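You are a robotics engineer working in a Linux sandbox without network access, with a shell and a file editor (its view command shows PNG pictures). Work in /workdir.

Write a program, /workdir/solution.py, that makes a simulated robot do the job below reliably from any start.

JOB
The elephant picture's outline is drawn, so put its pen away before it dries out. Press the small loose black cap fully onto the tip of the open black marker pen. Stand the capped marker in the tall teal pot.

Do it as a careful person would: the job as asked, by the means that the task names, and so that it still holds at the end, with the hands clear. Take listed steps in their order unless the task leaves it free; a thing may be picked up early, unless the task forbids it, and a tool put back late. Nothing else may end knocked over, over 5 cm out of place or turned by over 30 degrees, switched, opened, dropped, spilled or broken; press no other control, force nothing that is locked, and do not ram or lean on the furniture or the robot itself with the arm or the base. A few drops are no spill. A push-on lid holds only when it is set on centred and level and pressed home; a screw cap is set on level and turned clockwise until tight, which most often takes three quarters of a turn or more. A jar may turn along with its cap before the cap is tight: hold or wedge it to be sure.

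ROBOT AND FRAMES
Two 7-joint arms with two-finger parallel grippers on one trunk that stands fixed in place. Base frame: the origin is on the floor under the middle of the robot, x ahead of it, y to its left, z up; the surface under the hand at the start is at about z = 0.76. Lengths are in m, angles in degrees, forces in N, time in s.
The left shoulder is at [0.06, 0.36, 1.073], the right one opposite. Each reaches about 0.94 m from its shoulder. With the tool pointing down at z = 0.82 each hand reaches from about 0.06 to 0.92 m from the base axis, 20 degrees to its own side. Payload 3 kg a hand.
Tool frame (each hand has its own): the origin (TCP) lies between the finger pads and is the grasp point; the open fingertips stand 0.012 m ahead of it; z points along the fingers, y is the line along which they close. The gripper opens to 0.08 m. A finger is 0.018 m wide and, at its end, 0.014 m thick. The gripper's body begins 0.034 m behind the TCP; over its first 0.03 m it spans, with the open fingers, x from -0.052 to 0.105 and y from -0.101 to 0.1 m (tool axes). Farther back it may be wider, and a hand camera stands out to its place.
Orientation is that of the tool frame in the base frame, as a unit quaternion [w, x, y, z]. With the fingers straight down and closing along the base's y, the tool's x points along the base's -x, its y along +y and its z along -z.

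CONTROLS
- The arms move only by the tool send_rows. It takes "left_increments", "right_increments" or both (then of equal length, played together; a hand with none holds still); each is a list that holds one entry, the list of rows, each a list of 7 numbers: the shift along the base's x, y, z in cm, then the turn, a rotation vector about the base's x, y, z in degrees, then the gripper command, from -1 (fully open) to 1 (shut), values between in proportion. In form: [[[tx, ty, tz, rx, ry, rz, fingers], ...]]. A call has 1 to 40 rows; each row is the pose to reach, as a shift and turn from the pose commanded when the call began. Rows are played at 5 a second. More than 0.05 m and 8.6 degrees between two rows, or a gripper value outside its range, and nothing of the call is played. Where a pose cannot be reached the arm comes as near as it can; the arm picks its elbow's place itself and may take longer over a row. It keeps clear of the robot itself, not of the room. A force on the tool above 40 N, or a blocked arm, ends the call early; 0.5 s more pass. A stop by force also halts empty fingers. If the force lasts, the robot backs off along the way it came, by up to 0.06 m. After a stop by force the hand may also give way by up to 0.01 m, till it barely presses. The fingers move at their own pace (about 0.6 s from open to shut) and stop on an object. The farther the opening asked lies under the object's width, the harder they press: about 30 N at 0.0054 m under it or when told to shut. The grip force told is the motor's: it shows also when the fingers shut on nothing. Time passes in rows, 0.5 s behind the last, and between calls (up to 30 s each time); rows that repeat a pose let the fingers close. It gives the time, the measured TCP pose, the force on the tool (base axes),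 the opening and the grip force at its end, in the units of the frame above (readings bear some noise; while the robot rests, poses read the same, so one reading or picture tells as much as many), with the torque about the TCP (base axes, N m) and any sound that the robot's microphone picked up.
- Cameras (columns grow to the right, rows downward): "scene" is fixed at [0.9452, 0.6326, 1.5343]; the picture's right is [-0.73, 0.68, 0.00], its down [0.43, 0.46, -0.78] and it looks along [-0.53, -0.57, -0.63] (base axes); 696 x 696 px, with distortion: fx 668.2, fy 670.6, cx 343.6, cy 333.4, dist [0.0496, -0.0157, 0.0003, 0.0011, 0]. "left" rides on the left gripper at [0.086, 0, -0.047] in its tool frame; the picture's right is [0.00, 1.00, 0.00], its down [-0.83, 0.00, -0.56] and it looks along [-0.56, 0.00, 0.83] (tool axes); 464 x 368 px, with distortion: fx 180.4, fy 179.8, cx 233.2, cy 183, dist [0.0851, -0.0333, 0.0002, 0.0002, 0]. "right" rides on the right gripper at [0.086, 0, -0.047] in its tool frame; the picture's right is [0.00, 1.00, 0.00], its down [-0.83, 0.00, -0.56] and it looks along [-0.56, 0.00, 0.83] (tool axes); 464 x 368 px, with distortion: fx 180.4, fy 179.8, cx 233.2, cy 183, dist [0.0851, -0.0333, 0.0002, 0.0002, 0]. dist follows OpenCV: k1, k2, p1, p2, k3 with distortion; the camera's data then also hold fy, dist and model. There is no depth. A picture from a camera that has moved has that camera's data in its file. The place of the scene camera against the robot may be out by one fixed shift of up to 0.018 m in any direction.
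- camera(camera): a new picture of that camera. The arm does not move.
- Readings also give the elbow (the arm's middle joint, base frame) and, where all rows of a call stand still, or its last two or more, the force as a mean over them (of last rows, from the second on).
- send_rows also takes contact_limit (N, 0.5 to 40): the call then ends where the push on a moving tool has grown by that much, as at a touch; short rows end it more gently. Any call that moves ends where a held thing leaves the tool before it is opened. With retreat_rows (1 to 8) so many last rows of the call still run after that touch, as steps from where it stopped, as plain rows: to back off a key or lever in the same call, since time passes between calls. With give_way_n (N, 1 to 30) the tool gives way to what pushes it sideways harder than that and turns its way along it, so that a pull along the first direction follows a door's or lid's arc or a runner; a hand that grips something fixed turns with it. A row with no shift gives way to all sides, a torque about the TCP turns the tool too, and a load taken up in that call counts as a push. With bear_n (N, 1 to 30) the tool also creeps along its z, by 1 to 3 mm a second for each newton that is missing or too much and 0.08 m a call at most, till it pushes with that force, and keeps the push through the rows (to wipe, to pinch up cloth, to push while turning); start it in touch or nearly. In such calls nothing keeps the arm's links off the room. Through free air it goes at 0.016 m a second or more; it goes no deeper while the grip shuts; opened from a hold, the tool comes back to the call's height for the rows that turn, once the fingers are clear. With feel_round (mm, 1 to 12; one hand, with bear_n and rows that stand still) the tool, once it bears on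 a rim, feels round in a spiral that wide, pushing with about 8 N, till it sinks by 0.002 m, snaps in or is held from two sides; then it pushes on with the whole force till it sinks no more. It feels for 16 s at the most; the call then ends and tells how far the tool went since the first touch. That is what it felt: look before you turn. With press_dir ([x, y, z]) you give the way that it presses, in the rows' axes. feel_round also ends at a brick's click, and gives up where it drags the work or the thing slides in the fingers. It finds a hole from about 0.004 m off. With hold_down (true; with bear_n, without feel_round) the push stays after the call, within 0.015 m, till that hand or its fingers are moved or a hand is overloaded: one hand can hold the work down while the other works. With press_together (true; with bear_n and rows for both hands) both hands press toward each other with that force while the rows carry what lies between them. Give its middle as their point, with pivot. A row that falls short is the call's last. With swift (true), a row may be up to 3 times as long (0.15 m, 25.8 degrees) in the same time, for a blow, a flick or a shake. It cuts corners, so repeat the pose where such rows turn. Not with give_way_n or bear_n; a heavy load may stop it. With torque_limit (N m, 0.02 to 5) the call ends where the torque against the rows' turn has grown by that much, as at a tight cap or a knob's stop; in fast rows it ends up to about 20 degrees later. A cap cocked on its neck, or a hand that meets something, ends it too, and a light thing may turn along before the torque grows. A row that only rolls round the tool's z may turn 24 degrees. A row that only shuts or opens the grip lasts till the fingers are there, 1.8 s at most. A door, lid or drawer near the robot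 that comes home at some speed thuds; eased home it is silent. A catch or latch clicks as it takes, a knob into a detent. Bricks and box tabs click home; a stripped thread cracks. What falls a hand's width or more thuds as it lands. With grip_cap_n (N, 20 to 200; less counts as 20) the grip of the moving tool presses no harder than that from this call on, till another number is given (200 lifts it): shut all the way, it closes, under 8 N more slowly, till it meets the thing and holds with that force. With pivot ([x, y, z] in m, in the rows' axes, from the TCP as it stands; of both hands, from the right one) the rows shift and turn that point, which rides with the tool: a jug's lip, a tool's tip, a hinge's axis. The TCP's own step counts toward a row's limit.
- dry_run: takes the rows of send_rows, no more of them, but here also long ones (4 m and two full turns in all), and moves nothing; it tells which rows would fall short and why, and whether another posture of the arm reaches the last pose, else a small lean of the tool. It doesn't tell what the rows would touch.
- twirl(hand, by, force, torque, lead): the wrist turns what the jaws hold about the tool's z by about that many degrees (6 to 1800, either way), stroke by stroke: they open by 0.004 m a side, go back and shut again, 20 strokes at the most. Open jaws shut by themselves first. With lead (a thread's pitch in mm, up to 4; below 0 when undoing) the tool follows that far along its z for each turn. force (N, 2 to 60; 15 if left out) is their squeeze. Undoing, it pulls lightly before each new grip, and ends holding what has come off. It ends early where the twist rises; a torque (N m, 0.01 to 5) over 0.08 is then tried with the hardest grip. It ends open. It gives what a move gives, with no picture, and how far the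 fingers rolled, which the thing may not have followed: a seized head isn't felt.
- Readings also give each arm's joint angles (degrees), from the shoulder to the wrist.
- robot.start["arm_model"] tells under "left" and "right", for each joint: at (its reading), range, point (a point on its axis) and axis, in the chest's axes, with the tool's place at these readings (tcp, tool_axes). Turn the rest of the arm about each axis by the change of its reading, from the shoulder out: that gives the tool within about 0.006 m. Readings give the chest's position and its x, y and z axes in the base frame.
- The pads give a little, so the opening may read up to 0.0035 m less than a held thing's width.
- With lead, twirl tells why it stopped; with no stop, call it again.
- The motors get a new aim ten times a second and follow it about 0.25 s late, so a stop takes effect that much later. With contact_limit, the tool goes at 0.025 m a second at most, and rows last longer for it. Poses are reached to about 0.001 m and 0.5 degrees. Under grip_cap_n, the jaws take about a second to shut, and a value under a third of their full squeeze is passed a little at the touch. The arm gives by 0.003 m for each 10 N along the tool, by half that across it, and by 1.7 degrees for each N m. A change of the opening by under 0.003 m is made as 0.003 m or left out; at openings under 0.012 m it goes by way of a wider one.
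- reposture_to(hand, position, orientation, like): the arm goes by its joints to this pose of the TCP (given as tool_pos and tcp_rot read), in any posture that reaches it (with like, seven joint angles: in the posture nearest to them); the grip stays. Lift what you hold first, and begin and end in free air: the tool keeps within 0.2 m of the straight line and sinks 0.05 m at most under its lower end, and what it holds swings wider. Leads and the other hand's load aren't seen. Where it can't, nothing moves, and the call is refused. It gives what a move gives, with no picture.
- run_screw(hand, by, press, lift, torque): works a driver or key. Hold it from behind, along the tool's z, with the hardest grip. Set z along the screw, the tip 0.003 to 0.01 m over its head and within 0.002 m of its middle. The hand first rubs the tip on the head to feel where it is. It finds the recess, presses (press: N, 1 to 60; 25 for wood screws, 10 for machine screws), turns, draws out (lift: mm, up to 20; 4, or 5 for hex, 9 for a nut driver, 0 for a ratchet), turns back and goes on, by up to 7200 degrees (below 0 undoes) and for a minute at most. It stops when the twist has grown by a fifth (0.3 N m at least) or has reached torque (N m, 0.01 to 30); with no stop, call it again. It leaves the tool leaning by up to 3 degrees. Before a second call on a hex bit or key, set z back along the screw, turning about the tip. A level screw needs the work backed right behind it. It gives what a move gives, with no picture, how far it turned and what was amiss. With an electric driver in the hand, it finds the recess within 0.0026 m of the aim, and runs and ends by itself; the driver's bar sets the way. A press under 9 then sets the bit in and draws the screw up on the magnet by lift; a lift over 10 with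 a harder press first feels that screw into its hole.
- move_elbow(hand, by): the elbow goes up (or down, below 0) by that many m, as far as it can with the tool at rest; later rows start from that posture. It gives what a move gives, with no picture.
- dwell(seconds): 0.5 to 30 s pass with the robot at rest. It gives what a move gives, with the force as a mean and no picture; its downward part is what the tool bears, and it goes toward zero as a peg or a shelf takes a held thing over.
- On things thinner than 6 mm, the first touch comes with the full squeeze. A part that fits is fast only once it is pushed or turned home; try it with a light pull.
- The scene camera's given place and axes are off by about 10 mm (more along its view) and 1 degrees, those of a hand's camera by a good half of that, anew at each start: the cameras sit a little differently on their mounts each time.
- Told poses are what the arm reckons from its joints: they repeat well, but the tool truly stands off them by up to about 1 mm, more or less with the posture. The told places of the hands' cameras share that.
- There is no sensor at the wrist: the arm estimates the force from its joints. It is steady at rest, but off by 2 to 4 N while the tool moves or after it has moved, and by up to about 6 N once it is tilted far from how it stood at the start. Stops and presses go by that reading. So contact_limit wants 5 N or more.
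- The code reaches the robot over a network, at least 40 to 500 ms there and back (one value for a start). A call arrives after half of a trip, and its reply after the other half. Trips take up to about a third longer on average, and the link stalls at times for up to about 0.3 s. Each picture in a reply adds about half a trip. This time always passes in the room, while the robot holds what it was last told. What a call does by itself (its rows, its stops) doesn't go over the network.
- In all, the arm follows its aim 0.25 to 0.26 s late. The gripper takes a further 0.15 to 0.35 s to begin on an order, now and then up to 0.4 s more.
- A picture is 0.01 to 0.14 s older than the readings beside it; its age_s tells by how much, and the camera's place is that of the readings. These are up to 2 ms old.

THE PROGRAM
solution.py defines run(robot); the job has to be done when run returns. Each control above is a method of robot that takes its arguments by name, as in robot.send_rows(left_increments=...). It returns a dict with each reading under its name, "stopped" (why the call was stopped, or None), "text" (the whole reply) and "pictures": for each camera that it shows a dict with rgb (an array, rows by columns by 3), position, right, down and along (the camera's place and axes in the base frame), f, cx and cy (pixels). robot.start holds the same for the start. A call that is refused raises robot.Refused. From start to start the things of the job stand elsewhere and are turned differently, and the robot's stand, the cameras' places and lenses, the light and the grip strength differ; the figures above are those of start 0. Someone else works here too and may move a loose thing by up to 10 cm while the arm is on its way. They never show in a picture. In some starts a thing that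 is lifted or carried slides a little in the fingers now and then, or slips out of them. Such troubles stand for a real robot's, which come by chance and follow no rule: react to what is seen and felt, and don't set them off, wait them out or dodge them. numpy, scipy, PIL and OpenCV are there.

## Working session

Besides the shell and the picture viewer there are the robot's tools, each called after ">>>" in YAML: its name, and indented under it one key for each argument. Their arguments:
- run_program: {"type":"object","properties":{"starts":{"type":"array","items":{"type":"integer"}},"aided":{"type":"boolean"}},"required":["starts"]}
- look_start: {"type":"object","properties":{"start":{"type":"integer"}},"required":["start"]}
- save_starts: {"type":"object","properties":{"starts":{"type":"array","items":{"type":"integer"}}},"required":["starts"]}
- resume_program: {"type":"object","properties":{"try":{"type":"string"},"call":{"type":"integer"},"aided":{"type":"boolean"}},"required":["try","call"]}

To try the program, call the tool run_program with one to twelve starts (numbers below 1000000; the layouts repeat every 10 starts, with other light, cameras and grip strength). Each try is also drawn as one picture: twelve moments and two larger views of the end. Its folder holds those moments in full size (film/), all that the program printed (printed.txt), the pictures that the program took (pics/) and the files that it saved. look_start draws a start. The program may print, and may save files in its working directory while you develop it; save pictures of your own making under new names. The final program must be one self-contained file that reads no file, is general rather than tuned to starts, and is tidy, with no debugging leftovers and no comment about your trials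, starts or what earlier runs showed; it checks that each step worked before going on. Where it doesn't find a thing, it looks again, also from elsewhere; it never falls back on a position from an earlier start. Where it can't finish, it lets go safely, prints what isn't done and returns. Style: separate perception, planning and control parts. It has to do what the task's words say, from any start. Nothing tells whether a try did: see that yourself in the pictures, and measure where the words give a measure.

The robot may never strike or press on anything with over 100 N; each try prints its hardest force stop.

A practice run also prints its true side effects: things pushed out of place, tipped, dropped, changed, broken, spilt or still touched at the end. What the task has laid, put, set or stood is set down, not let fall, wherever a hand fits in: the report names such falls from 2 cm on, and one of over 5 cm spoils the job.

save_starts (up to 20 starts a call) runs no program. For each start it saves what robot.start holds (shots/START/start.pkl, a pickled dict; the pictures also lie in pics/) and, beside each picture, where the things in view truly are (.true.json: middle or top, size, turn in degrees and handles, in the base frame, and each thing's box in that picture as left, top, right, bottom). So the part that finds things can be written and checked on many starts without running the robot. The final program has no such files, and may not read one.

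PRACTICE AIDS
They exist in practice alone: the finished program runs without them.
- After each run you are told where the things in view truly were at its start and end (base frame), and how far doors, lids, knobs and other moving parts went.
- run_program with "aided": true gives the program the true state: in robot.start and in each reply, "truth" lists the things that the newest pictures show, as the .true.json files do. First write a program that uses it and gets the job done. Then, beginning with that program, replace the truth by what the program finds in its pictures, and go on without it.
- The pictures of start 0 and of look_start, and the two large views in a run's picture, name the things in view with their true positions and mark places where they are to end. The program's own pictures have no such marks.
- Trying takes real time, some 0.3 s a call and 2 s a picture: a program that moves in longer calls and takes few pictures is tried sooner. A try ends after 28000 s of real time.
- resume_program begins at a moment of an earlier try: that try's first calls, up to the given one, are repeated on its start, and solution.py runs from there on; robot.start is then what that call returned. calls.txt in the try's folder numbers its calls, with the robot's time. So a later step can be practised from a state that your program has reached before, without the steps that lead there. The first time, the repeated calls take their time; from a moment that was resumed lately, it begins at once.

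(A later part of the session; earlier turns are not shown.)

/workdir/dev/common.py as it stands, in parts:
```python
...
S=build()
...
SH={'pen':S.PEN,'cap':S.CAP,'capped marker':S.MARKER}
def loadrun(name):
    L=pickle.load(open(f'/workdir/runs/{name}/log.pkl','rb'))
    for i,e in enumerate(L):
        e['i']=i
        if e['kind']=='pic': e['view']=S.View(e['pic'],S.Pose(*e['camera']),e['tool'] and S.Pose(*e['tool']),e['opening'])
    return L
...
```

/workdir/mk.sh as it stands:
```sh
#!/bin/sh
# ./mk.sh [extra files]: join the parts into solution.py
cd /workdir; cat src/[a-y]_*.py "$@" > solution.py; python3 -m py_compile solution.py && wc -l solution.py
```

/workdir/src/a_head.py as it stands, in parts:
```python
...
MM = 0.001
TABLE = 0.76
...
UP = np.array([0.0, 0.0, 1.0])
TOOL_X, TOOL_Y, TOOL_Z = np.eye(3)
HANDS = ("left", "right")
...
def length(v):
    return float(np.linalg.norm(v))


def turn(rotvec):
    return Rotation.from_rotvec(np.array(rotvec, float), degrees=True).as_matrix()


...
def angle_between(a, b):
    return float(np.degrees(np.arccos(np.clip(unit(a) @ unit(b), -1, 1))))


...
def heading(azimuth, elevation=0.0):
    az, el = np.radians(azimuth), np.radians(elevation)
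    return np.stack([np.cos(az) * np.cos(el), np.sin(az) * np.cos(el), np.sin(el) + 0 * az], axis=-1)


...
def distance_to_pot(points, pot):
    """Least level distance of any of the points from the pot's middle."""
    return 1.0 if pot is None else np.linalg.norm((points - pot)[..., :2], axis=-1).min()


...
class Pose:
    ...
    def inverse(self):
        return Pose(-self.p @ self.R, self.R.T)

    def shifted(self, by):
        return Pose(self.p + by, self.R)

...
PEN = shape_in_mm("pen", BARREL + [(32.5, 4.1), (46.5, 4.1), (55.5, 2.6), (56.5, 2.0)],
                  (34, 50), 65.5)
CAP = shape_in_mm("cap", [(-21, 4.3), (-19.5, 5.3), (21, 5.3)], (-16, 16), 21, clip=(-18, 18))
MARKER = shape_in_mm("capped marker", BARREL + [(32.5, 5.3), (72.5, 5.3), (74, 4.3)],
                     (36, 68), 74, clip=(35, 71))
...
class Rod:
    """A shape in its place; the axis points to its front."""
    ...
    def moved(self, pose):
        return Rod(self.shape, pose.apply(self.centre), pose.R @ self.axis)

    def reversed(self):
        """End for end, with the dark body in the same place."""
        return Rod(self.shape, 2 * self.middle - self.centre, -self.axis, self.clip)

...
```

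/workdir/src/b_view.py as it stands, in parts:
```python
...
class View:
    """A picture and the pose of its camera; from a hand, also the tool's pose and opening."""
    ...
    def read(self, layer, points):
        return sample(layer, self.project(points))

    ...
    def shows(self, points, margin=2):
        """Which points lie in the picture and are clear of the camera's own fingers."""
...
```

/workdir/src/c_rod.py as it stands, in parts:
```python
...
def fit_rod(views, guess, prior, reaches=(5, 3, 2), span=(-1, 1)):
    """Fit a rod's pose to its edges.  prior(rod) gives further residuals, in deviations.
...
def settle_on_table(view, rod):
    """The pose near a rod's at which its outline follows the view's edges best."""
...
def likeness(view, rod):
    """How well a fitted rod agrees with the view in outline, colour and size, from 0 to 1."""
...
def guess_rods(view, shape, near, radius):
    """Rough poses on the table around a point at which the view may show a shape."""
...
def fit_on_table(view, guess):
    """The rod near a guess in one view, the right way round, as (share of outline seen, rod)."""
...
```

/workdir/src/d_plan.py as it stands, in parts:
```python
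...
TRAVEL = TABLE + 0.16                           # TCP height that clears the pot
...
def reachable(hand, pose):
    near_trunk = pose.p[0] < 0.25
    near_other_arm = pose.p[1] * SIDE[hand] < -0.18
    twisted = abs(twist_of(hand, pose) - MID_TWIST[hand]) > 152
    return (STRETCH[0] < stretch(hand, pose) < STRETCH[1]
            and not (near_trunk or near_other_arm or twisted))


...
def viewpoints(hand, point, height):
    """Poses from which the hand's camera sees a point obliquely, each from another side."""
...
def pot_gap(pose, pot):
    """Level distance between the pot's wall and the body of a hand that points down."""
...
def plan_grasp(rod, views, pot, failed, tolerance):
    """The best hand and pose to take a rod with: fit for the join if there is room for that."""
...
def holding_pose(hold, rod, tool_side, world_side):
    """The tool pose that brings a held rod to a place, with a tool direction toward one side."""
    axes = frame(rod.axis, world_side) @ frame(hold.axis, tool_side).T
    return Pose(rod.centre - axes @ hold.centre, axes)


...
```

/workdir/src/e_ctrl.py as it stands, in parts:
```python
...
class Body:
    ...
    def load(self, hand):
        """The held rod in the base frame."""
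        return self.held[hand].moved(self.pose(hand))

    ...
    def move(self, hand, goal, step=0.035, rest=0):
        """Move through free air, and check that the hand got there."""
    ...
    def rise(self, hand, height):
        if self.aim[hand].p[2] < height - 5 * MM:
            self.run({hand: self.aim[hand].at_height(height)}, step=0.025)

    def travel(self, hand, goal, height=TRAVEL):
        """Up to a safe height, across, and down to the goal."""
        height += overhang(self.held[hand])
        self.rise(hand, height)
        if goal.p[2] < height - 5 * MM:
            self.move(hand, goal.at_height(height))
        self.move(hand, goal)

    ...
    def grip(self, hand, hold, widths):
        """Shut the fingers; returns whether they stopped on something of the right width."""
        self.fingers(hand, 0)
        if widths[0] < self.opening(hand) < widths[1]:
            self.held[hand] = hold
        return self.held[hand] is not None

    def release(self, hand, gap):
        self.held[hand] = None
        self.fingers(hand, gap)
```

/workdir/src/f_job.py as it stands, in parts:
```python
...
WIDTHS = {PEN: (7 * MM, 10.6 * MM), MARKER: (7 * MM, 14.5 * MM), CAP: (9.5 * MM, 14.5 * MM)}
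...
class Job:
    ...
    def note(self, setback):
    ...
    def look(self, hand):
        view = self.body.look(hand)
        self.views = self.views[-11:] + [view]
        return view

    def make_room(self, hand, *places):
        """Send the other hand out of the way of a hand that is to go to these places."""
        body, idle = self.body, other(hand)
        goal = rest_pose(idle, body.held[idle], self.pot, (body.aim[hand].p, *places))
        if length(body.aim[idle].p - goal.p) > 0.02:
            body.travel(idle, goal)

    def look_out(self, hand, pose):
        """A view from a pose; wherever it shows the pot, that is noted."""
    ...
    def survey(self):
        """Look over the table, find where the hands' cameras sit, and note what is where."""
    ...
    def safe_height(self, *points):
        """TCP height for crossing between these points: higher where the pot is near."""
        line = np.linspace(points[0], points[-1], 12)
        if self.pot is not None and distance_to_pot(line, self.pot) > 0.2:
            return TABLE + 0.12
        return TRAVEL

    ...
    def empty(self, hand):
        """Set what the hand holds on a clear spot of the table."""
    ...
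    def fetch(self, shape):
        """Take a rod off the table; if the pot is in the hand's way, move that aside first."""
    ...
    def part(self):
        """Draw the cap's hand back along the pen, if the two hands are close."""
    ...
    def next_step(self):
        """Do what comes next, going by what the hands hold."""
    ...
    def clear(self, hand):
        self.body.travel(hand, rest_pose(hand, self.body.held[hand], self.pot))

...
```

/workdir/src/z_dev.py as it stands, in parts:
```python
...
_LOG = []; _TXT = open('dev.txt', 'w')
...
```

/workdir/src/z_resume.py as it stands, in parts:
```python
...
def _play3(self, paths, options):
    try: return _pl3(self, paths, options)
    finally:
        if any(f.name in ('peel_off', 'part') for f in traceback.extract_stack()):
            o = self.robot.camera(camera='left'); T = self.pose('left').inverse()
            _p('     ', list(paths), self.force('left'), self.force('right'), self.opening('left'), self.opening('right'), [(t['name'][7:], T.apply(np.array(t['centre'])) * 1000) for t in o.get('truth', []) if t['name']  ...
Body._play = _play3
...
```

```bash
cd /workdir; cat > src/z_collect.py <<'EOF'


# ---- data collection (development only, aided)
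def _truth(shape):
    for e in reversed(_LOG):
        if e['kind'] != 'pic': continue
        t = [t for t in e['truth'] if t['name'] == 'marker pen']
        if t:
            t = t[0]
            if t['tilt'] < 80 or t['centre'][2] > 0.775: return None
            return Rod(shape, np.array(t['centre']), heading(t['yaw'] + 90))
def _round(job, shape, spot, rng):
    b = job.body
    for hand, n in (('right', 2), ('left', 1)):
        vs = viewpoints(hand, spot, (TRAVEL + 0.02) if shape is MARKER or hand == 'left' else job.safe_height(spot))
        for pose in vs[:n]:
            job.look_out(hand, pose); _LOG[-1]['tag'] = ('view', shape.name)
    rod = _truth(shape)
    hand, pose = plan_grasp(rod, job.views, job.pot, [], 1)
    job.make_room(hand, pose.p); b.gap[hand] = 0.024
    b.travel(hand, pose.shifted(0.055 * UP)); job.look(hand); _LOG[-1]['tag'] = ('hover', shape.name)
    b.move(hand, pose.shifted(4 * MM * UP)); job.look(hand); _LOG[-1]['tag'] = ('down', shape.name)
    b.move(hand, pose)
    assert b.grip(hand, rod.moved(pose.inverse()), WIDTHS[shape])
    b.rise(hand, TRAVEL)
    return hand
def _toss(job, hand, rng):
    b = job.body; hold = b.held[hand]
    for _ in range(2000):
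        spot = np.array([rng.uniform(0.42, 0.68), rng.uniform(-0.4, 0.14), TABLE + 0.035])
        if spot[0] > 0.55 and rng.random() < 0.5: continue
        axis = heading(rng.uniform(0, 360))
        pose = holding_pose(hold, Rod(hold.shape, spot, axis), TOOL_Z, turn(rng.uniform(-14, 14) * axis) @ -UP)
        if not (reachable(hand, pose) and pot_gap(pose, job.pot) > 0.05 and distance_to_pot(spot, job.pot) > 0.18): continue
        if job.cap_at is not None and length((spot - job.cap_at)[:2]) < 0.14: continue
        break
    job.make_room(hand, pose.p); b.travel(hand, pose); b.release(hand, 0.05); b.rise(hand, TRAVEL)
    return spot
def _run(robot):
    rng = np.random.default_rng(int(os.getcwd().split('start')[-1]))
    job = Job(robot); job.survey(); b = job.body
    job.cap_at = job.leads[CAP][0]
    spot = job.leads[PEN][0]
    try:
        for i in range(4):
            hand = _round(job, PEN, spot, rng); spot = _toss(job, hand, rng)
        job.leads[PEN] = [spot]
        for _ in range(14):
            if job.capped: break
            try: job.next_step()
            except Setback as s: job.note(s)
        job.part(); job.empty('left'); job.empty('right'); job.cap_at = None
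        spot = job.leads[MARKER][0]
        for i in range(5):
            hand = _round(job, MARKER, spot, rng); spot = _toss(job, hand, rng)
    except Exception as e:
        print('ended', repr(e))
EOF
./mk.sh src/z_dev.py src/z_collect.py
```

```text
1943 solution.py
```

>>> run_program:
  starts: [912047,950001,950002,950003,950004,950005]
  aided: true

```text
start 912047: the program ran to its end; ended at 259 s after 163 calls; force stops 0; side effects: black marker/cap is still touched; picture: runs/044_start912047/film.png
truly, at the start (base frame, m): marker pen middle [0.793, -0.08, 0.765], turned 75.0 degrees; brush pot middle [0.458, 0.314, 0.81], turned 173.0 degrees; marker cap middle [0.62, -0.039, 0.781], turned -90.0 degrees; flat paintbrush middle [0.718, -0.304, 0.767], turned 45.0 degrees; tape roll middle [0.68, -0.387, 0.763], turned 96.0 degrees; elephant picture middle [0.781, -0.221, 0.762], turned -107.0 degrees; blank board middle [0.73, 0.36, 0.762], turned -97.0 degrees; paint jar middle [0.807, -0.127, 0.779], turned -118.0 degrees; marker cap middle [0.692, 0.484, 0.766], turned 85.0 degrees; marker cap middle [0.682, 0.51, 0.766], turned 92.0 degrees; paint jar lid middle [0.822, -0.177, 0.77], turned -90.0 degrees; pencil middle [0.784, -0.392, 0.763], turned -14.0 degrees; blue marker pen middle [0.745, 0.48, 0.766], turned 85.0 degrees
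truly, at the end (base frame, m): marker pen middle [0.482, -0.023, 0.876], turned -32.0 degrees; brush pot middle [0.458, 0.314, 0.81], turned 173.0 degrees; marker cap middle [0.48, -0.022, 0.928], turned -59.0 degrees; stick-on mirror middle [0.691, 0.075, 0.762], turned -90.0 degrees; stick-on mirror middle [0.682, 0.118, 0.762], turned -90.0 degrees; backing card middle [0.7, 0.1, 0.76], turned -78.0 degrees; stick-on mirror middle [0.718, 0.081, 0.762], turned -90.0 degrees; stick-on mirror middle [0.709, 0.124, 0.762], turned -90.0 degrees; eraser middle [0.67, -0.5, 0.766], turned -65.0 degrees; tape roll middle [0.68, -0.387, 0.763], turned 96.0 degrees; flat paintbrush middle [0.718, -0.304, 0.767], turned 45.0 degrees; paint jar middle [0.807, -0.127, 0.779], turned -118.0 degrees; pencil middle [0.784, -0.392, 0.763], turned -14.0 degrees; mixing cup middle [0.8, -0.445, 0.776], turned -90.0 degrees; elephant picture middle [0.781, -0.221, 0.762], turned -107.0 degrees; paint jar lid middle [0.822, -0.177, 0.77], turned -90.0 degrees
ended AttributeError("'NoneType' object has no attribute 'upright'")

start 950001: the program ran to its end; ended at 44 s after 21 calls; force stops 1, the hardest at 44 N; side effects: none; picture: runs/044_start950001/film.png
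truly, at the start (base frame, m): marker pen middle [0.743, -0.13, 0.765], turned 75.0 degrees; brush pot middle [0.516, 0.341, 0.81], turned 19.0 degrees; flat paintbrush middle [0.668, -0.354, 0.767], turned 45.0 degrees; elephant picture middle [0.731, -0.271, 0.762], turned -107.0 degrees; marker cap middle [0.57, -0.089, 0.781], turned -90.0 degrees; paint jar middle [0.757, -0.177, 0.779], turned -118.0 degrees; tape roll middle [0.63, -0.437, 0.763], turned 96.0 degrees; paint jar lid middle [0.772, -0.227, 0.77], turned -90.0 degrees; pencil middle [0.734, -0.442, 0.763], turned -14.0 degrees; paint jar lid middle [0.879, -0.236, 0.795], turned -104.0 degrees; paint jar lid middle [0.888, -0.298, 0.795], turned -67.0 degrees; mixing cup middle [0.75, -0.495, 0.776], turned -90.0 degrees; paint jar middle [0.879, -0.236, 0.779], turned -104.0 degrees; eraser middle [0.62, -0.55, 0.766], turned -65.0 degrees; paint jar lid middle [0.897, -0.36, 0.795], turned -80.0 degrees; paint jar middle [0.888, -0.298, 0.779], turned -67.0 degrees
truly, at the end (base frame, m): marker pen middle [0.743, -0.13, 0.765], turned 75.0 degrees; brush pot middle [0.516, 0.341, 0.81], turned 19.0 degrees; paint jar middle [0.757, -0.18, 0.779], turned -120.0 degrees; paint jar lid middle [0.772, -0.227, 0.77], turned -90.0 degrees; paint jar middle [0.888, -0.112, 0.779], turned -78.0 degrees; paint jar lid middle [0.888, -0.112, 0.795], turned -78.0 degrees; paint jar middle [0.897, -0.174, 0.779], turned -91.0 degrees; paint jar lid middle [0.897, -0.174, 0.795], turned -91.0 degrees; paint jar middle [0.879, -0.05, 0.779], turned -115.0 degrees; paint jar lid middle [0.879, -0.05, 0.795], turned -115.0 degrees; elephant picture middle [0.731, -0.271, 0.762], turned -107.0 degrees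; paint jar middle [0.879, -0.236, 0.779], turned -104.0 degrees; paint jar lid middle [0.879, -0.236, 0.795], turned -104.0 degrees; stick-on mirror middle [0.668, 0.031, 0.762], turned -90.0 degrees; paint jar middle [0.888, -0.298, 0.779], turned -67.0 degrees; paint jar lid middle [0.888, -0.298, 0.795], turned -67.0 degrees
truly, parts that move: dryer switch slides from 0 (shut) to 16 (open) mm: -0 at the start, -0 to -0 on the way, -0 at the end
ended Setback('the right hand did not get where it should (stopped in row 2 (right hand): the force on the tool passed its limit at 44 N (the readings are from after the stop); the commanded pose is now the measured one)')

start 950002: the program ran to its end; ended at 278 s after 172 calls; force stops 1, the hardest at 40 N; side effects: none; picture: runs/044_start950002/film.png
truly, at the start (base frame, m): marker pen middle [0.793, -0.079, 0.765], turned 75.0 degrees; brush pot middle [0.527, 0.212, 0.81], turned -18.0 degrees; flat paintbrush middle [0.718, -0.303, 0.767], turned 45.0 degrees; marker cap middle [0.62, -0.039, 0.781], turned -90.0 degrees; tape roll middle [0.68, -0.387, 0.763], turned 96.0 degrees; elephant picture middle [0.781, -0.221, 0.762], turned -107.0 degrees; pencil middle [0.784, -0.392, 0.763], turned -14.0 degrees; paint jar middle [0.808, -0.127, 0.779], turned -118.0 degrees; eraser middle [0.67, -0.5, 0.766], turned -65.0 degrees; paint jar lid middle [0.822, -0.177, 0.77], turned -90.0 degrees; stick-on mirror middle [0.682, 0.119, 0.762], turned -90.0 degrees; blank board middle [0.73, 0.36, 0.762], turned -97.0 degrees; stick-on mirror middle [0.709, 0.124, 0.762], turned -90.0 degrees; backing card middle [0.7, 0.1, 0.76], turned -78.0 degrees; mixing cup middle [0.8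, -0.445, 0.776], turned -90.0 degrees; stick-on mirror middle [0.691, 0.076, 0.762], turned -90.0 degrees
truly, at the end (base frame, m): marker pen middle [0.494, -0.134, 0.765], turned 132.0 degrees; brush pot middle [0.527, 0.212, 0.81], turned -18.0 degrees; marker cap middle [0.533, -0.098, 0.766], turned -48.0 degrees; stick-on mirror middle [0.691, 0.076, 0.762], turned -90.0 degrees; marker cap middle [0.692, 0.484, 0.766], turned 85.0 degrees; marker cap middle [0.682, 0.51, 0.766], turned 92.0 degrees; flat paintbrush middle [0.718, -0.303, 0.767], turned 45.0 degrees; elephant picture middle [0.781, -0.221, 0.762], turned -107.0 degrees; stick-on mirror middle [0.718, 0.081, 0.762], turned -90.0 degrees; paint jar middle [0.808, -0.127, 0.779], turned -118.0 degrees; backing card middle [0.7, 0.1, 0.76], turned -78.0 degrees; stick-on mirror middle [0.682, 0.119, 0.762], turned -90.0 degrees; blank board middle [0.73, 0.36, 0.762], turned -97.0 degrees; paint jar lid middle [0.822, -0.177, 0.77], turned -90.0 degrees; blue marker pen middle [0.745, 0.48, 0.766], turned 85.0 degrees; red marker pen middle [0.735, 0.512, 0.766], turned 92.0 degrees
ended Setback('the capped marker slipped out of the fingers')

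start 950003: the program ran to its end; ended at 420 s after 259 calls; force stops 1, the hardest at 40 N; side effects: none; picture: runs/044_start950003/film.png
truly, at the start (base frame, m): marker pen middle [0.743, -0.129, 0.765], turned 75.0 degrees; brush pot middle [0.514, 0.216, 0.81], turned -124.0 degrees; marker cap middle [0.57, -0.089, 0.781], turned -90.0 degrees; flat paintbrush middle [0.668, -0.353, 0.767], turned 45.0 degrees; paint jar middle [0.758, -0.177, 0.779], turned -118.0 degrees; elephant picture middle [0.731, -0.271, 0.762], turned -107.0 degrees; blank board middle [0.68, 0.31, 0.762], turned -97.0 degrees; paint jar lid middle [0.772, -0.227, 0.77], turned -90.0 degrees; marker cap middle [0.642, 0.434, 0.766], turned 85.0 degrees; tape roll middle [0.63, -0.437, 0.763], turned 96.0 degrees; blue marker pen middle [0.695, 0.43, 0.766], turned 85.0 degrees; marker cap middle [0.632, 0.46, 0.766], turned 92.0 degrees; red marker pen middle [0.685, 0.462, 0.766], turned 92.0 degrees; stick-on mirror middle [0.641, 0.026, 0.762], turned -90.0 degrees; stick-on mirror middle [0.668, 0.031, 0.762], turned -90.0 degrees; paint jar lid middle [0.879, -0.236, 0.795], turned -104.0 degrees
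truly, at the end (base frame, m): marker pen middle [0.531, -0.233, 0.766], turned -23.0 degrees; brush pot middle [0.514, 0.216, 0.81], turned -124.0 degrees; marker cap middle [0.552, -0.184, 0.765], turned 157.0 degrees; flat paintbrush middle [0.667, -0.356, 0.767], turned 45.0 degrees; marker cap middle [0.632, 0.46, 0.766], turned 92.0 degrees; marker cap middle [0.642, 0.434, 0.766], turned 85.0 degrees; elephant picture middle [0.729, -0.274, 0.762], turned -107.0 degrees; paint jar middle [0.756, -0.184, 0.779], turned -120.0 degrees; stick-on mirror middle [0.641, 0.026, 0.762], turned -90.0 degrees; red marker pen middle [0.685, 0.462, 0.766], turned 92.0 degrees; paint jar lid middle [0.77, -0.229, 0.77], turned -90.0 degrees; blue marker pen middle [0.695, 0.43, 0.766], turned 85.0 degrees; tape roll middle [0.63, -0.437, 0.763], turned 96.0 degrees; blank board middle [0.68, 0.31, 0.762], turned -97.0 degrees; stick-on mirror middle [0.668, 0.031, 0.762], turned -90.0 degrees; backing card middle [0.65, 0.05, 0.76], turned -78.0 degrees
truly, parts that move: dryer switch slides from 0 (shut) to 16 (open) mm: -0 at the start, -0 to -0 on the way, -0 at the end
Trying again: the pen is no longer where it was.

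start 950004: the program ran to its end; ended at 85 s after 45 calls; force stops 0; side effects: yellow jar/cap is still touched; picture: runs/044_start950004/film.png
truly, at the start (base frame, m): marker pen middle [0.693, -0.18, 0.765], turned 75.0 degrees; brush pot middle [0.318, 0.023, 0.81], turned 59.0 degrees; flat paintbrush middle [0.618, -0.404, 0.767], turned 45.0 degrees; tape roll middle [0.58, -0.487, 0.763], turned 96.0 degrees; elephant picture middle [0.681, -0.321, 0.762], turned -107.0 degrees; pencil middle [0.684, -0.492, 0.763], turned -14.0 degrees; paint jar lid middle [0.722, -0.277, 0.77], turned -90.0 degrees; paint jar middle [0.707, -0.227, 0.779], turned -118.0 degrees; mixing cup middle [0.7, -0.545, 0.776], turned -90.0 degrees; paint jar lid middle [0.838, -0.348, 0.795], turned -67.0 degrees; eraser middle [0.57, -0.6, 0.766], turned -65.0 degrees; paint jar lid middle [0.829, -0.286, 0.795], turned -104.0 degrees; marker cap middle [0.52, -0.139, 0.781], turned -90.0 degrees; paint jar lid middle [0.847, -0.41, 0.795], turned -80.0 degrees; stick-on mirror middle [0.582, 0.018, 0.762], turned -90.0 degrees; paint jar middle [0.838, -0.348, 0.779], turned -67.0 degrees
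truly, at the end (base frame, m): marker pen middle [0.683, -0.285, 0.77], turned 59.0 degrees; brush pot middle [0.318, 0.023, 0.81], turned 59.0 degrees; paint jar lid middle [0.724, -0.277, 0.77], turned -90.0 degrees; elephant picture middle [0.682, -0.323, 0.762], turned -108.0 degrees; paint jar middle [0.706, -0.234, 0.779], turned -119.0 degrees; paint jar lid middle [0.829, -0.286, 0.795], turned -104.0 degrees; paint jar middle [0.829, -0.286, 0.779], turned -104.0 degrees; flat paintbrush middle [0.621, -0.405, 0.767], turned 46.0 degrees; paint jar lid middle [0.838, -0.348, 0.795], turned -67.0 degrees; paint jar middle [0.838, -0.348, 0.779], turned -67.0 degrees; paint jar lid middle [0.847, -0.224, 0.795], turned -91.0 degrees; paint jar middle [0.847, -0.224, 0.779], turned -91.0 degrees; paint jar lid middle [0.847, -0.41, 0.795], turned -80.0 degrees; paint jar middle [0.847, -0.41, 0.779], turned -80.0 degrees; paint jar lid middle [0.838, -0.162, 0.795], turned -78.0 degrees; paint jar middle [0.838, -0.162, 0.779], turned -78.0 degrees
ended Setback('the right hand did not get where it should (out of reach)')

start 950005: the program ran to its end; ended at 513 s after 309 calls; force stops 0; side effects: none; picture: runs/044_start950005/film.png
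truly, at the start (base frame, m): marker pen middle [0.743, -0.08, 0.765], turned 75.0 degrees; brush pot middle [0.495, 0.188, 0.81], turned 116.0 degrees; marker cap middle [0.57, -0.039, 0.781], turned -90.0 degrees; stick-on mirror middle [0.632, 0.118, 0.762], turned -90.0 degrees; stick-on mirror middle [0.659, 0.124, 0.762], turned -90.0 degrees; backing card middle [0.65, 0.1, 0.76], turned -78.0 degrees; stick-on mirror middle [0.641, 0.075, 0.762], turned -90.0 degrees; stick-on mirror middle [0.668, 0.081, 0.762], turned -90.0 degrees; blank board middle [0.68, 0.36, 0.762], turned -97.0 degrees; flat paintbrush middle [0.668, -0.304, 0.767], turned 45.0 degrees; paint jar middle [0.757, -0.127, 0.779], turned -118.0 degrees; elephant picture middle [0.731, -0.221, 0.762], turned -107.0 degrees; marker cap middle [0.642, 0.484, 0.766], turned 85.0 degrees; paint jar lid middle [0.772, -0.177, 0.77], turned -90.0 degrees
truly, at the end (base frame, m): marker pen middle [0.493, -0.31, 0.766], turned -104.0 degrees; brush pot middle [0.495, 0.188, 0.81], turned 116.0 degrees; marker cap middle [0.442, -0.299, 0.766], turned 76.0 degrees; tape roll middle [0.63, -0.388, 0.763], turned 96.0 degrees; flat paintbrush middle [0.669, -0.309, 0.767], turned 44.0 degrees; marker cap middle [0.642, 0.484, 0.766], turned 85.0 degrees; marker cap middle [0.632, 0.51, 0.766], turned 92.0 degrees; eraser middle [0.62, -0.5, 0.766], turned -65.0 degrees; elephant picture middle [0.73, -0.226, 0.762], turned -108.0 degrees; blank board middle [0.68, 0.36, 0.762], turned -97.0 degrees; pencil middle [0.733, -0.396, 0.763], turned -14.0 degrees; blue marker pen middle [0.695, 0.48, 0.766], turned 85.0 degrees; red marker pen middle [0.685, 0.512, 0.766], turned 92.0 degrees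; mixing cup middle [0.75, -0.445, 0.776], turned -90.0 degrees; paint jar lid middle [0.772, -0.18, 0.77], turned -90.0 degrees; paint jar middle [0.756, -0.135, 0.779], turned -120.0 degrees
Trying again: the cap slipped out of the fingers.
Trying again: the cap slipped out of the fingers.
```

```bash
cd /workdir/dev; cat > ds2.py <<'EOF'
# lying pen / marker views with truth -> ds2.pkl
from common import *
D=[]
for r in sorted(glob.glob('/workdir/runs/04[4-9]_*')):
    r=r.split('/')[-1]
    try: L=loadrun(r)
    except FileNotFoundError: continue
    for e in L:
        if e['kind']!='pic' or 'tag' not in e: continue
        t=[t for t in e['truth'] if t['name']=='marker pen']
        if not t or t[0]['tilt']<86 or t[0]['centre'][2]>0.7685: continue
        t=t[0]; v=e['view']
        D.append(dict(run=r,i=e['i'],tag=e['tag'][0],shape=e['tag'][1],cam=e['cam'],pic=e['pic'],camera=e['camera'],tool=e['tool'],opening=e['opening'],c=np.array(t['centre']),yaw=t['yaw'],caps=[u['centre'] for u in e['truth'] if u['name']=='marker cap']))
pickle.dump(D,open('ds2.pkl','wb')); print(len(D))
EOF
cat >> common.py <<'EOF'
def loadds2():
    D=pickle.load(open('/workdir/dev/ds2.pkl','rb'))
    for e in D:
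        e['view']=S.View(e['pic'],S.Pose(*e['camera']),S.Pose(*e['tool']),e['opening'])
        e['T']=S.Rod(SH[e['shape']],e['c'],S.heading(e['yaw']+90))
    return D
EOF
cat > ev2.py <<'EOF'
from common import *
from multiprocessing import Pool
D=loadds2()
def one(k):
    e=D[k]; v,T=e['view'],e['T']; false=0
    if e['tag']=='view':
        if not v.shows(T.ends).all(): return None
        fits=[S.fit_on_table(v,g) for g in S.guess_rods(v,T.shape,T.centre,0.18)]
        c=[(s*S.likeness(v,r),s,r) for s,r in fits]
        good=[x for x in c if np.linalg.norm(x[2].middle-T.middle)<0.02 and abs(x[2].axis@T.axis)>0.95]
        false=max([x[0] for x in c if not any(x is g for g in good)],default=0)
        if not good: return (k,0,0,99,99,99,0,false)
        q,s,r=max(good,key=lambda x:x[0])
    else:
        rng=np.random.default_rng(k); g=S.Rod(T.shape,T.centre+np.r_[rng.normal(0,1.5e-3,2),0],S.turn(rng.normal(0,1)*S.UP)@T.axis)
        if e['tag']=='hover': s,r=S.fit_on_table(v,g); q=s*S.likeness(v,r)
        else: r,(s,)=S.fit_rod([v],S.settle_on_table(v,g),S.on_table); q=s
    d=r.middle-T.middle
    return (k,q,s,1e3*d@np.cross(S.UP,T.axis),1e3*d@T.axis,S.angle_between(r.axis*np.sign(r.axis@T.axis),T.axis),int(r.axis@T.axis>0),false)
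if __name__=='__main__':
    R=[r for r in Pool(2).map(one,range(len(D))) if r]
    pickle.dump(R,open('/tmp/ev2.pkl','wb'))
    for tag,th in (('view',0.5),('hover',0.35),('down',0.35)):
        for sh in ('pen','capped marker'):
            A=np.array([r for r in R if D[r[0]]['tag']==tag and D[r[0]]['shape']==sh]); ok=A[:,3]<90
            print(tag,sh,len(A),'miss',(A[:,1]<th).sum(),'q pct',np.percentile(A[:,1],[0,10,50]),'aside',np.percentile(abs(A[ok,3]),[50,90,100]),'along',np.percentile(abs(A[ok,4]),[50,90,100]),'ang',np.percentile(A[ok,5],[90,100]),'flipped',(A[ok,6]==0).sum(),'false max',A[:,7].max().round(2))
    if len(sys.argv)>1:
        for r in R:
            if r[1]<(0.5 if D[r[0]]['tag']=='view' else 0.4) or abs(r[3])>3 or not r[6] or r[7]>0.4: print(D[r[0]]['run'][9:],D[r[0]]['tag'],D[r[0]]['shape'][:3],np.array(r))
EOF
python3 ds2.py; time python3 ev2.py v
```

```text
109
view pen 41 miss 2 q pct [0.18 0.61 0.8 ] aside [0.82 2.19 3.57] along [ 0.91  1.95 12.76] ang [ 0.97 10.42] flipped 4 false max 0.32
view capped marker 21 miss 2 q pct [0.2  0.58 0.85] aside [ 0.53  2.   10.87] along [ 8.11  9.97 10.45] ang [1.52 8.78] flipped 16 false max 0.24
hover pen 16 miss 0 q pct [0.51 0.68 0.78] aside [0.3  1.53 1.83] along [0.48 5.59 9.9 ] ang [1.15 7.66] flipped 2 false max 0.0
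hover capped marker 8 miss 0 q pct [0.63 0.7  0.82] aside [0.76 1.79 1.85] along [7.84 8.33 8.37] ang [0.65 0.89] flipped 5 false max 0.0
down pen 15 miss 0 q pct [0.5  0.62 0.84] aside [0.84 2.3  4.95] along [ 0.47  6.34 10.2 ] ang [3.26 7.69] flipped 0 false max 0.0
down capped marker 8 miss 0 q pct [0.61 0.69 0.77] aside [0.7  1.5  1.54] along [8.03 8.26 8.67] ang [1.14 1.35] flipped 0 false max 0.0
912047 down pen [ 9.    0.5   0.5   4.95 -0.47  4.01  1.    0.  ]
912047 view pen [10.    0.88  0.89  0.84 12.76  9.02  0.    0.17]
912047 view pen [11.    0.96  0.96  0.69 10.15 10.42  0.    0.02]
912047 hover pen [12.    0.76  0.89 -0.93  9.45  7.66  0.    0.  ]
912047 view pen [14.    0.61  0.79 -3.06  8.83  1.3   0.    0.02]
912047 view pen [15.    0.18  0.64 -1.58 10.56  0.82  0.    0.06]
912047 hover pen [16.    0.51  0.93 -1.3   9.9   1.23  0.    0.  ]
950002 view cap [40.    0.95  0.95  1.04 -6.38  0.33  0.    0.03]
950002 view cap [41.    0.85  0.92  1.95 -7.97  0.31  0.    0.03]
950002 view cap [ 42.     0.98   0.99  -0.2  -10.32   0.26   0.     0.04]
950002 hover cap [43.    0.63  0.99  1.04 -7.87  0.37  0.    0.  ]
950003 view pen [50.    0.37  0.77  0.16  0.49  0.51  1.    0.13]
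950003 view pen [51.    0.51  0.54  3.57 -0.3   0.29  1.    0.15]
950003 view cap [63.    0.71  0.97  0.6  -7.2   0.28  0.    0.  ]
950003 view cap [64.    0.2   0.66  2.76 -8.26  1.48  0.    0.22]
950003 hover cap [66.    0.87  0.99 -0.47 -8.31  0.55  0.    0.  ]
950005 view cap [86.    0.88  1.    1.66 -8.15  0.21  0.    0.07]
950005 view cap [87.    0.74  0.82 -2.   -7.95  0.26  0.    0.1 ]
950005 view cap [88.    0.82  0.99  1.84 -8.89  0.87  0.    0.09]
950005 hover cap [89.    0.9   0.91 -0.27 -6.1   0.49  0.    0.  ]
950005 view cap [92.    0.74  1.   -0.01 -6.42  0.82  0.    0.03]
950005 view cap [93.    1.    1.   -0.4  -9.24  1.52  0.    0.08]
950005 view cap [96.    0.96  0.98 -0.16 -7.88  0.3   0.    0.01]
950005 view cap [ 97.     0.87   0.94   0.53 -10.45   0.32   0.     0.01]
950005 view cap [98.    0.85  1.   -0.04 -6.74  0.75  0.    0.01]
950005 hover cap [99.    0.73  0.99 -1.5  -8.37  0.42  0.    0.  ]
950005 view cap [101.     0.58   1.     0.46  -8.11   0.13   0.     0.01]
950005 view cap [102.     0.2    0.39 -10.87  -9.97   8.78   1.     0.06]
950005 hover cap [103.     0.83   0.97  -0.22  -5.09   0.2    0.     0.  ]
950005 view cap [105.     0.99   0.99   0.53  -9.08   0.06   0.     0.08]
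950005 view cap [106.     1.     1.     1.43  -6.76   0.15   0.     0.24]
real	0m31.136s
user	0m49.311s
sys	0m7.088s
```

```bash
cd /workdir; python3 - <<'EOF'
s=open('src/z_collect.py').read()
a=s.index('def _truth'); b=s.index('def _toss')
s=s[:a]+'''def _round(job, shape, spot, rng):
    b = job.body
    job.look_out('right', viewpoints('right', spot, TRAVEL + 0.06)[0])
    t = [t for t in _LOG[-1]['truth'] if t['name'] == 'marker pen']
    spot = np.array(t[0]['centre']) if t else spot
    for hand, n in (('right', 3), ('left', 1)):
        vs = viewpoints(hand, spot, (TRAVEL + 0.02) if shape is MARKER or hand == 'left' else job.safe_height(spot))
        for pose in vs[:n]:
            job.look_out(hand, pose); _LOG[-1]['tag'] = ('view', shape.name)
    job.leads[shape] = [spot]; job.failed = []; job.moves[shape] = 3
    for _ in range(4):
        n = len(_LOG)
        try: job.fetch(shape)
        except Setback as s: print('setback', s)
        for e in _LOG[n:]:
            if e['kind'] == 'pic' and 'look_out' not in e['who']: e['tag'] = ('hover' if 'hover' in e['who'] else 'down', shape.name)
        for hand in HANDS:
            if b.held[hand]: return hand
'''+s[b:]
s=s.replace("rng.uniform(0.42, 0.68), rng.uniform(-0.4, 0.14)","rng.uniform(0.42, 0.66), rng.uniform(-0.3, 0.14)")
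s=s.replace("if spot[0] > 0.55 and rng.random() < 0.5: continue","if spot[0] > 0.54 and (spot[1] < -0.1 or rng.random() < 0.5): continue")
s=s.replace("""        for i in range(4):
            hand = _round(job, PEN, spot, rng); spot""","""        job.fetch(PEN); spot = _toss(job, 'right', rng)
        for i in range(3):
            hand = _round(job, PEN, spot, rng); spot""")
s=s.replace("job.part(); job.empty('left'); job.empty('right')","job.part(); job.empty('left'); job.empty('right'); b.dropped.clear()")
s=s.replace("range(5):\n            hand = _round(job, MARKER","range(4):\n            hand = _round(job, MARKER")
open('src/z_collect.py','w').write(s)
EOF
./mk.sh src/z_dev.py src/z_collect.py
```

```text
1939 solution.py
```

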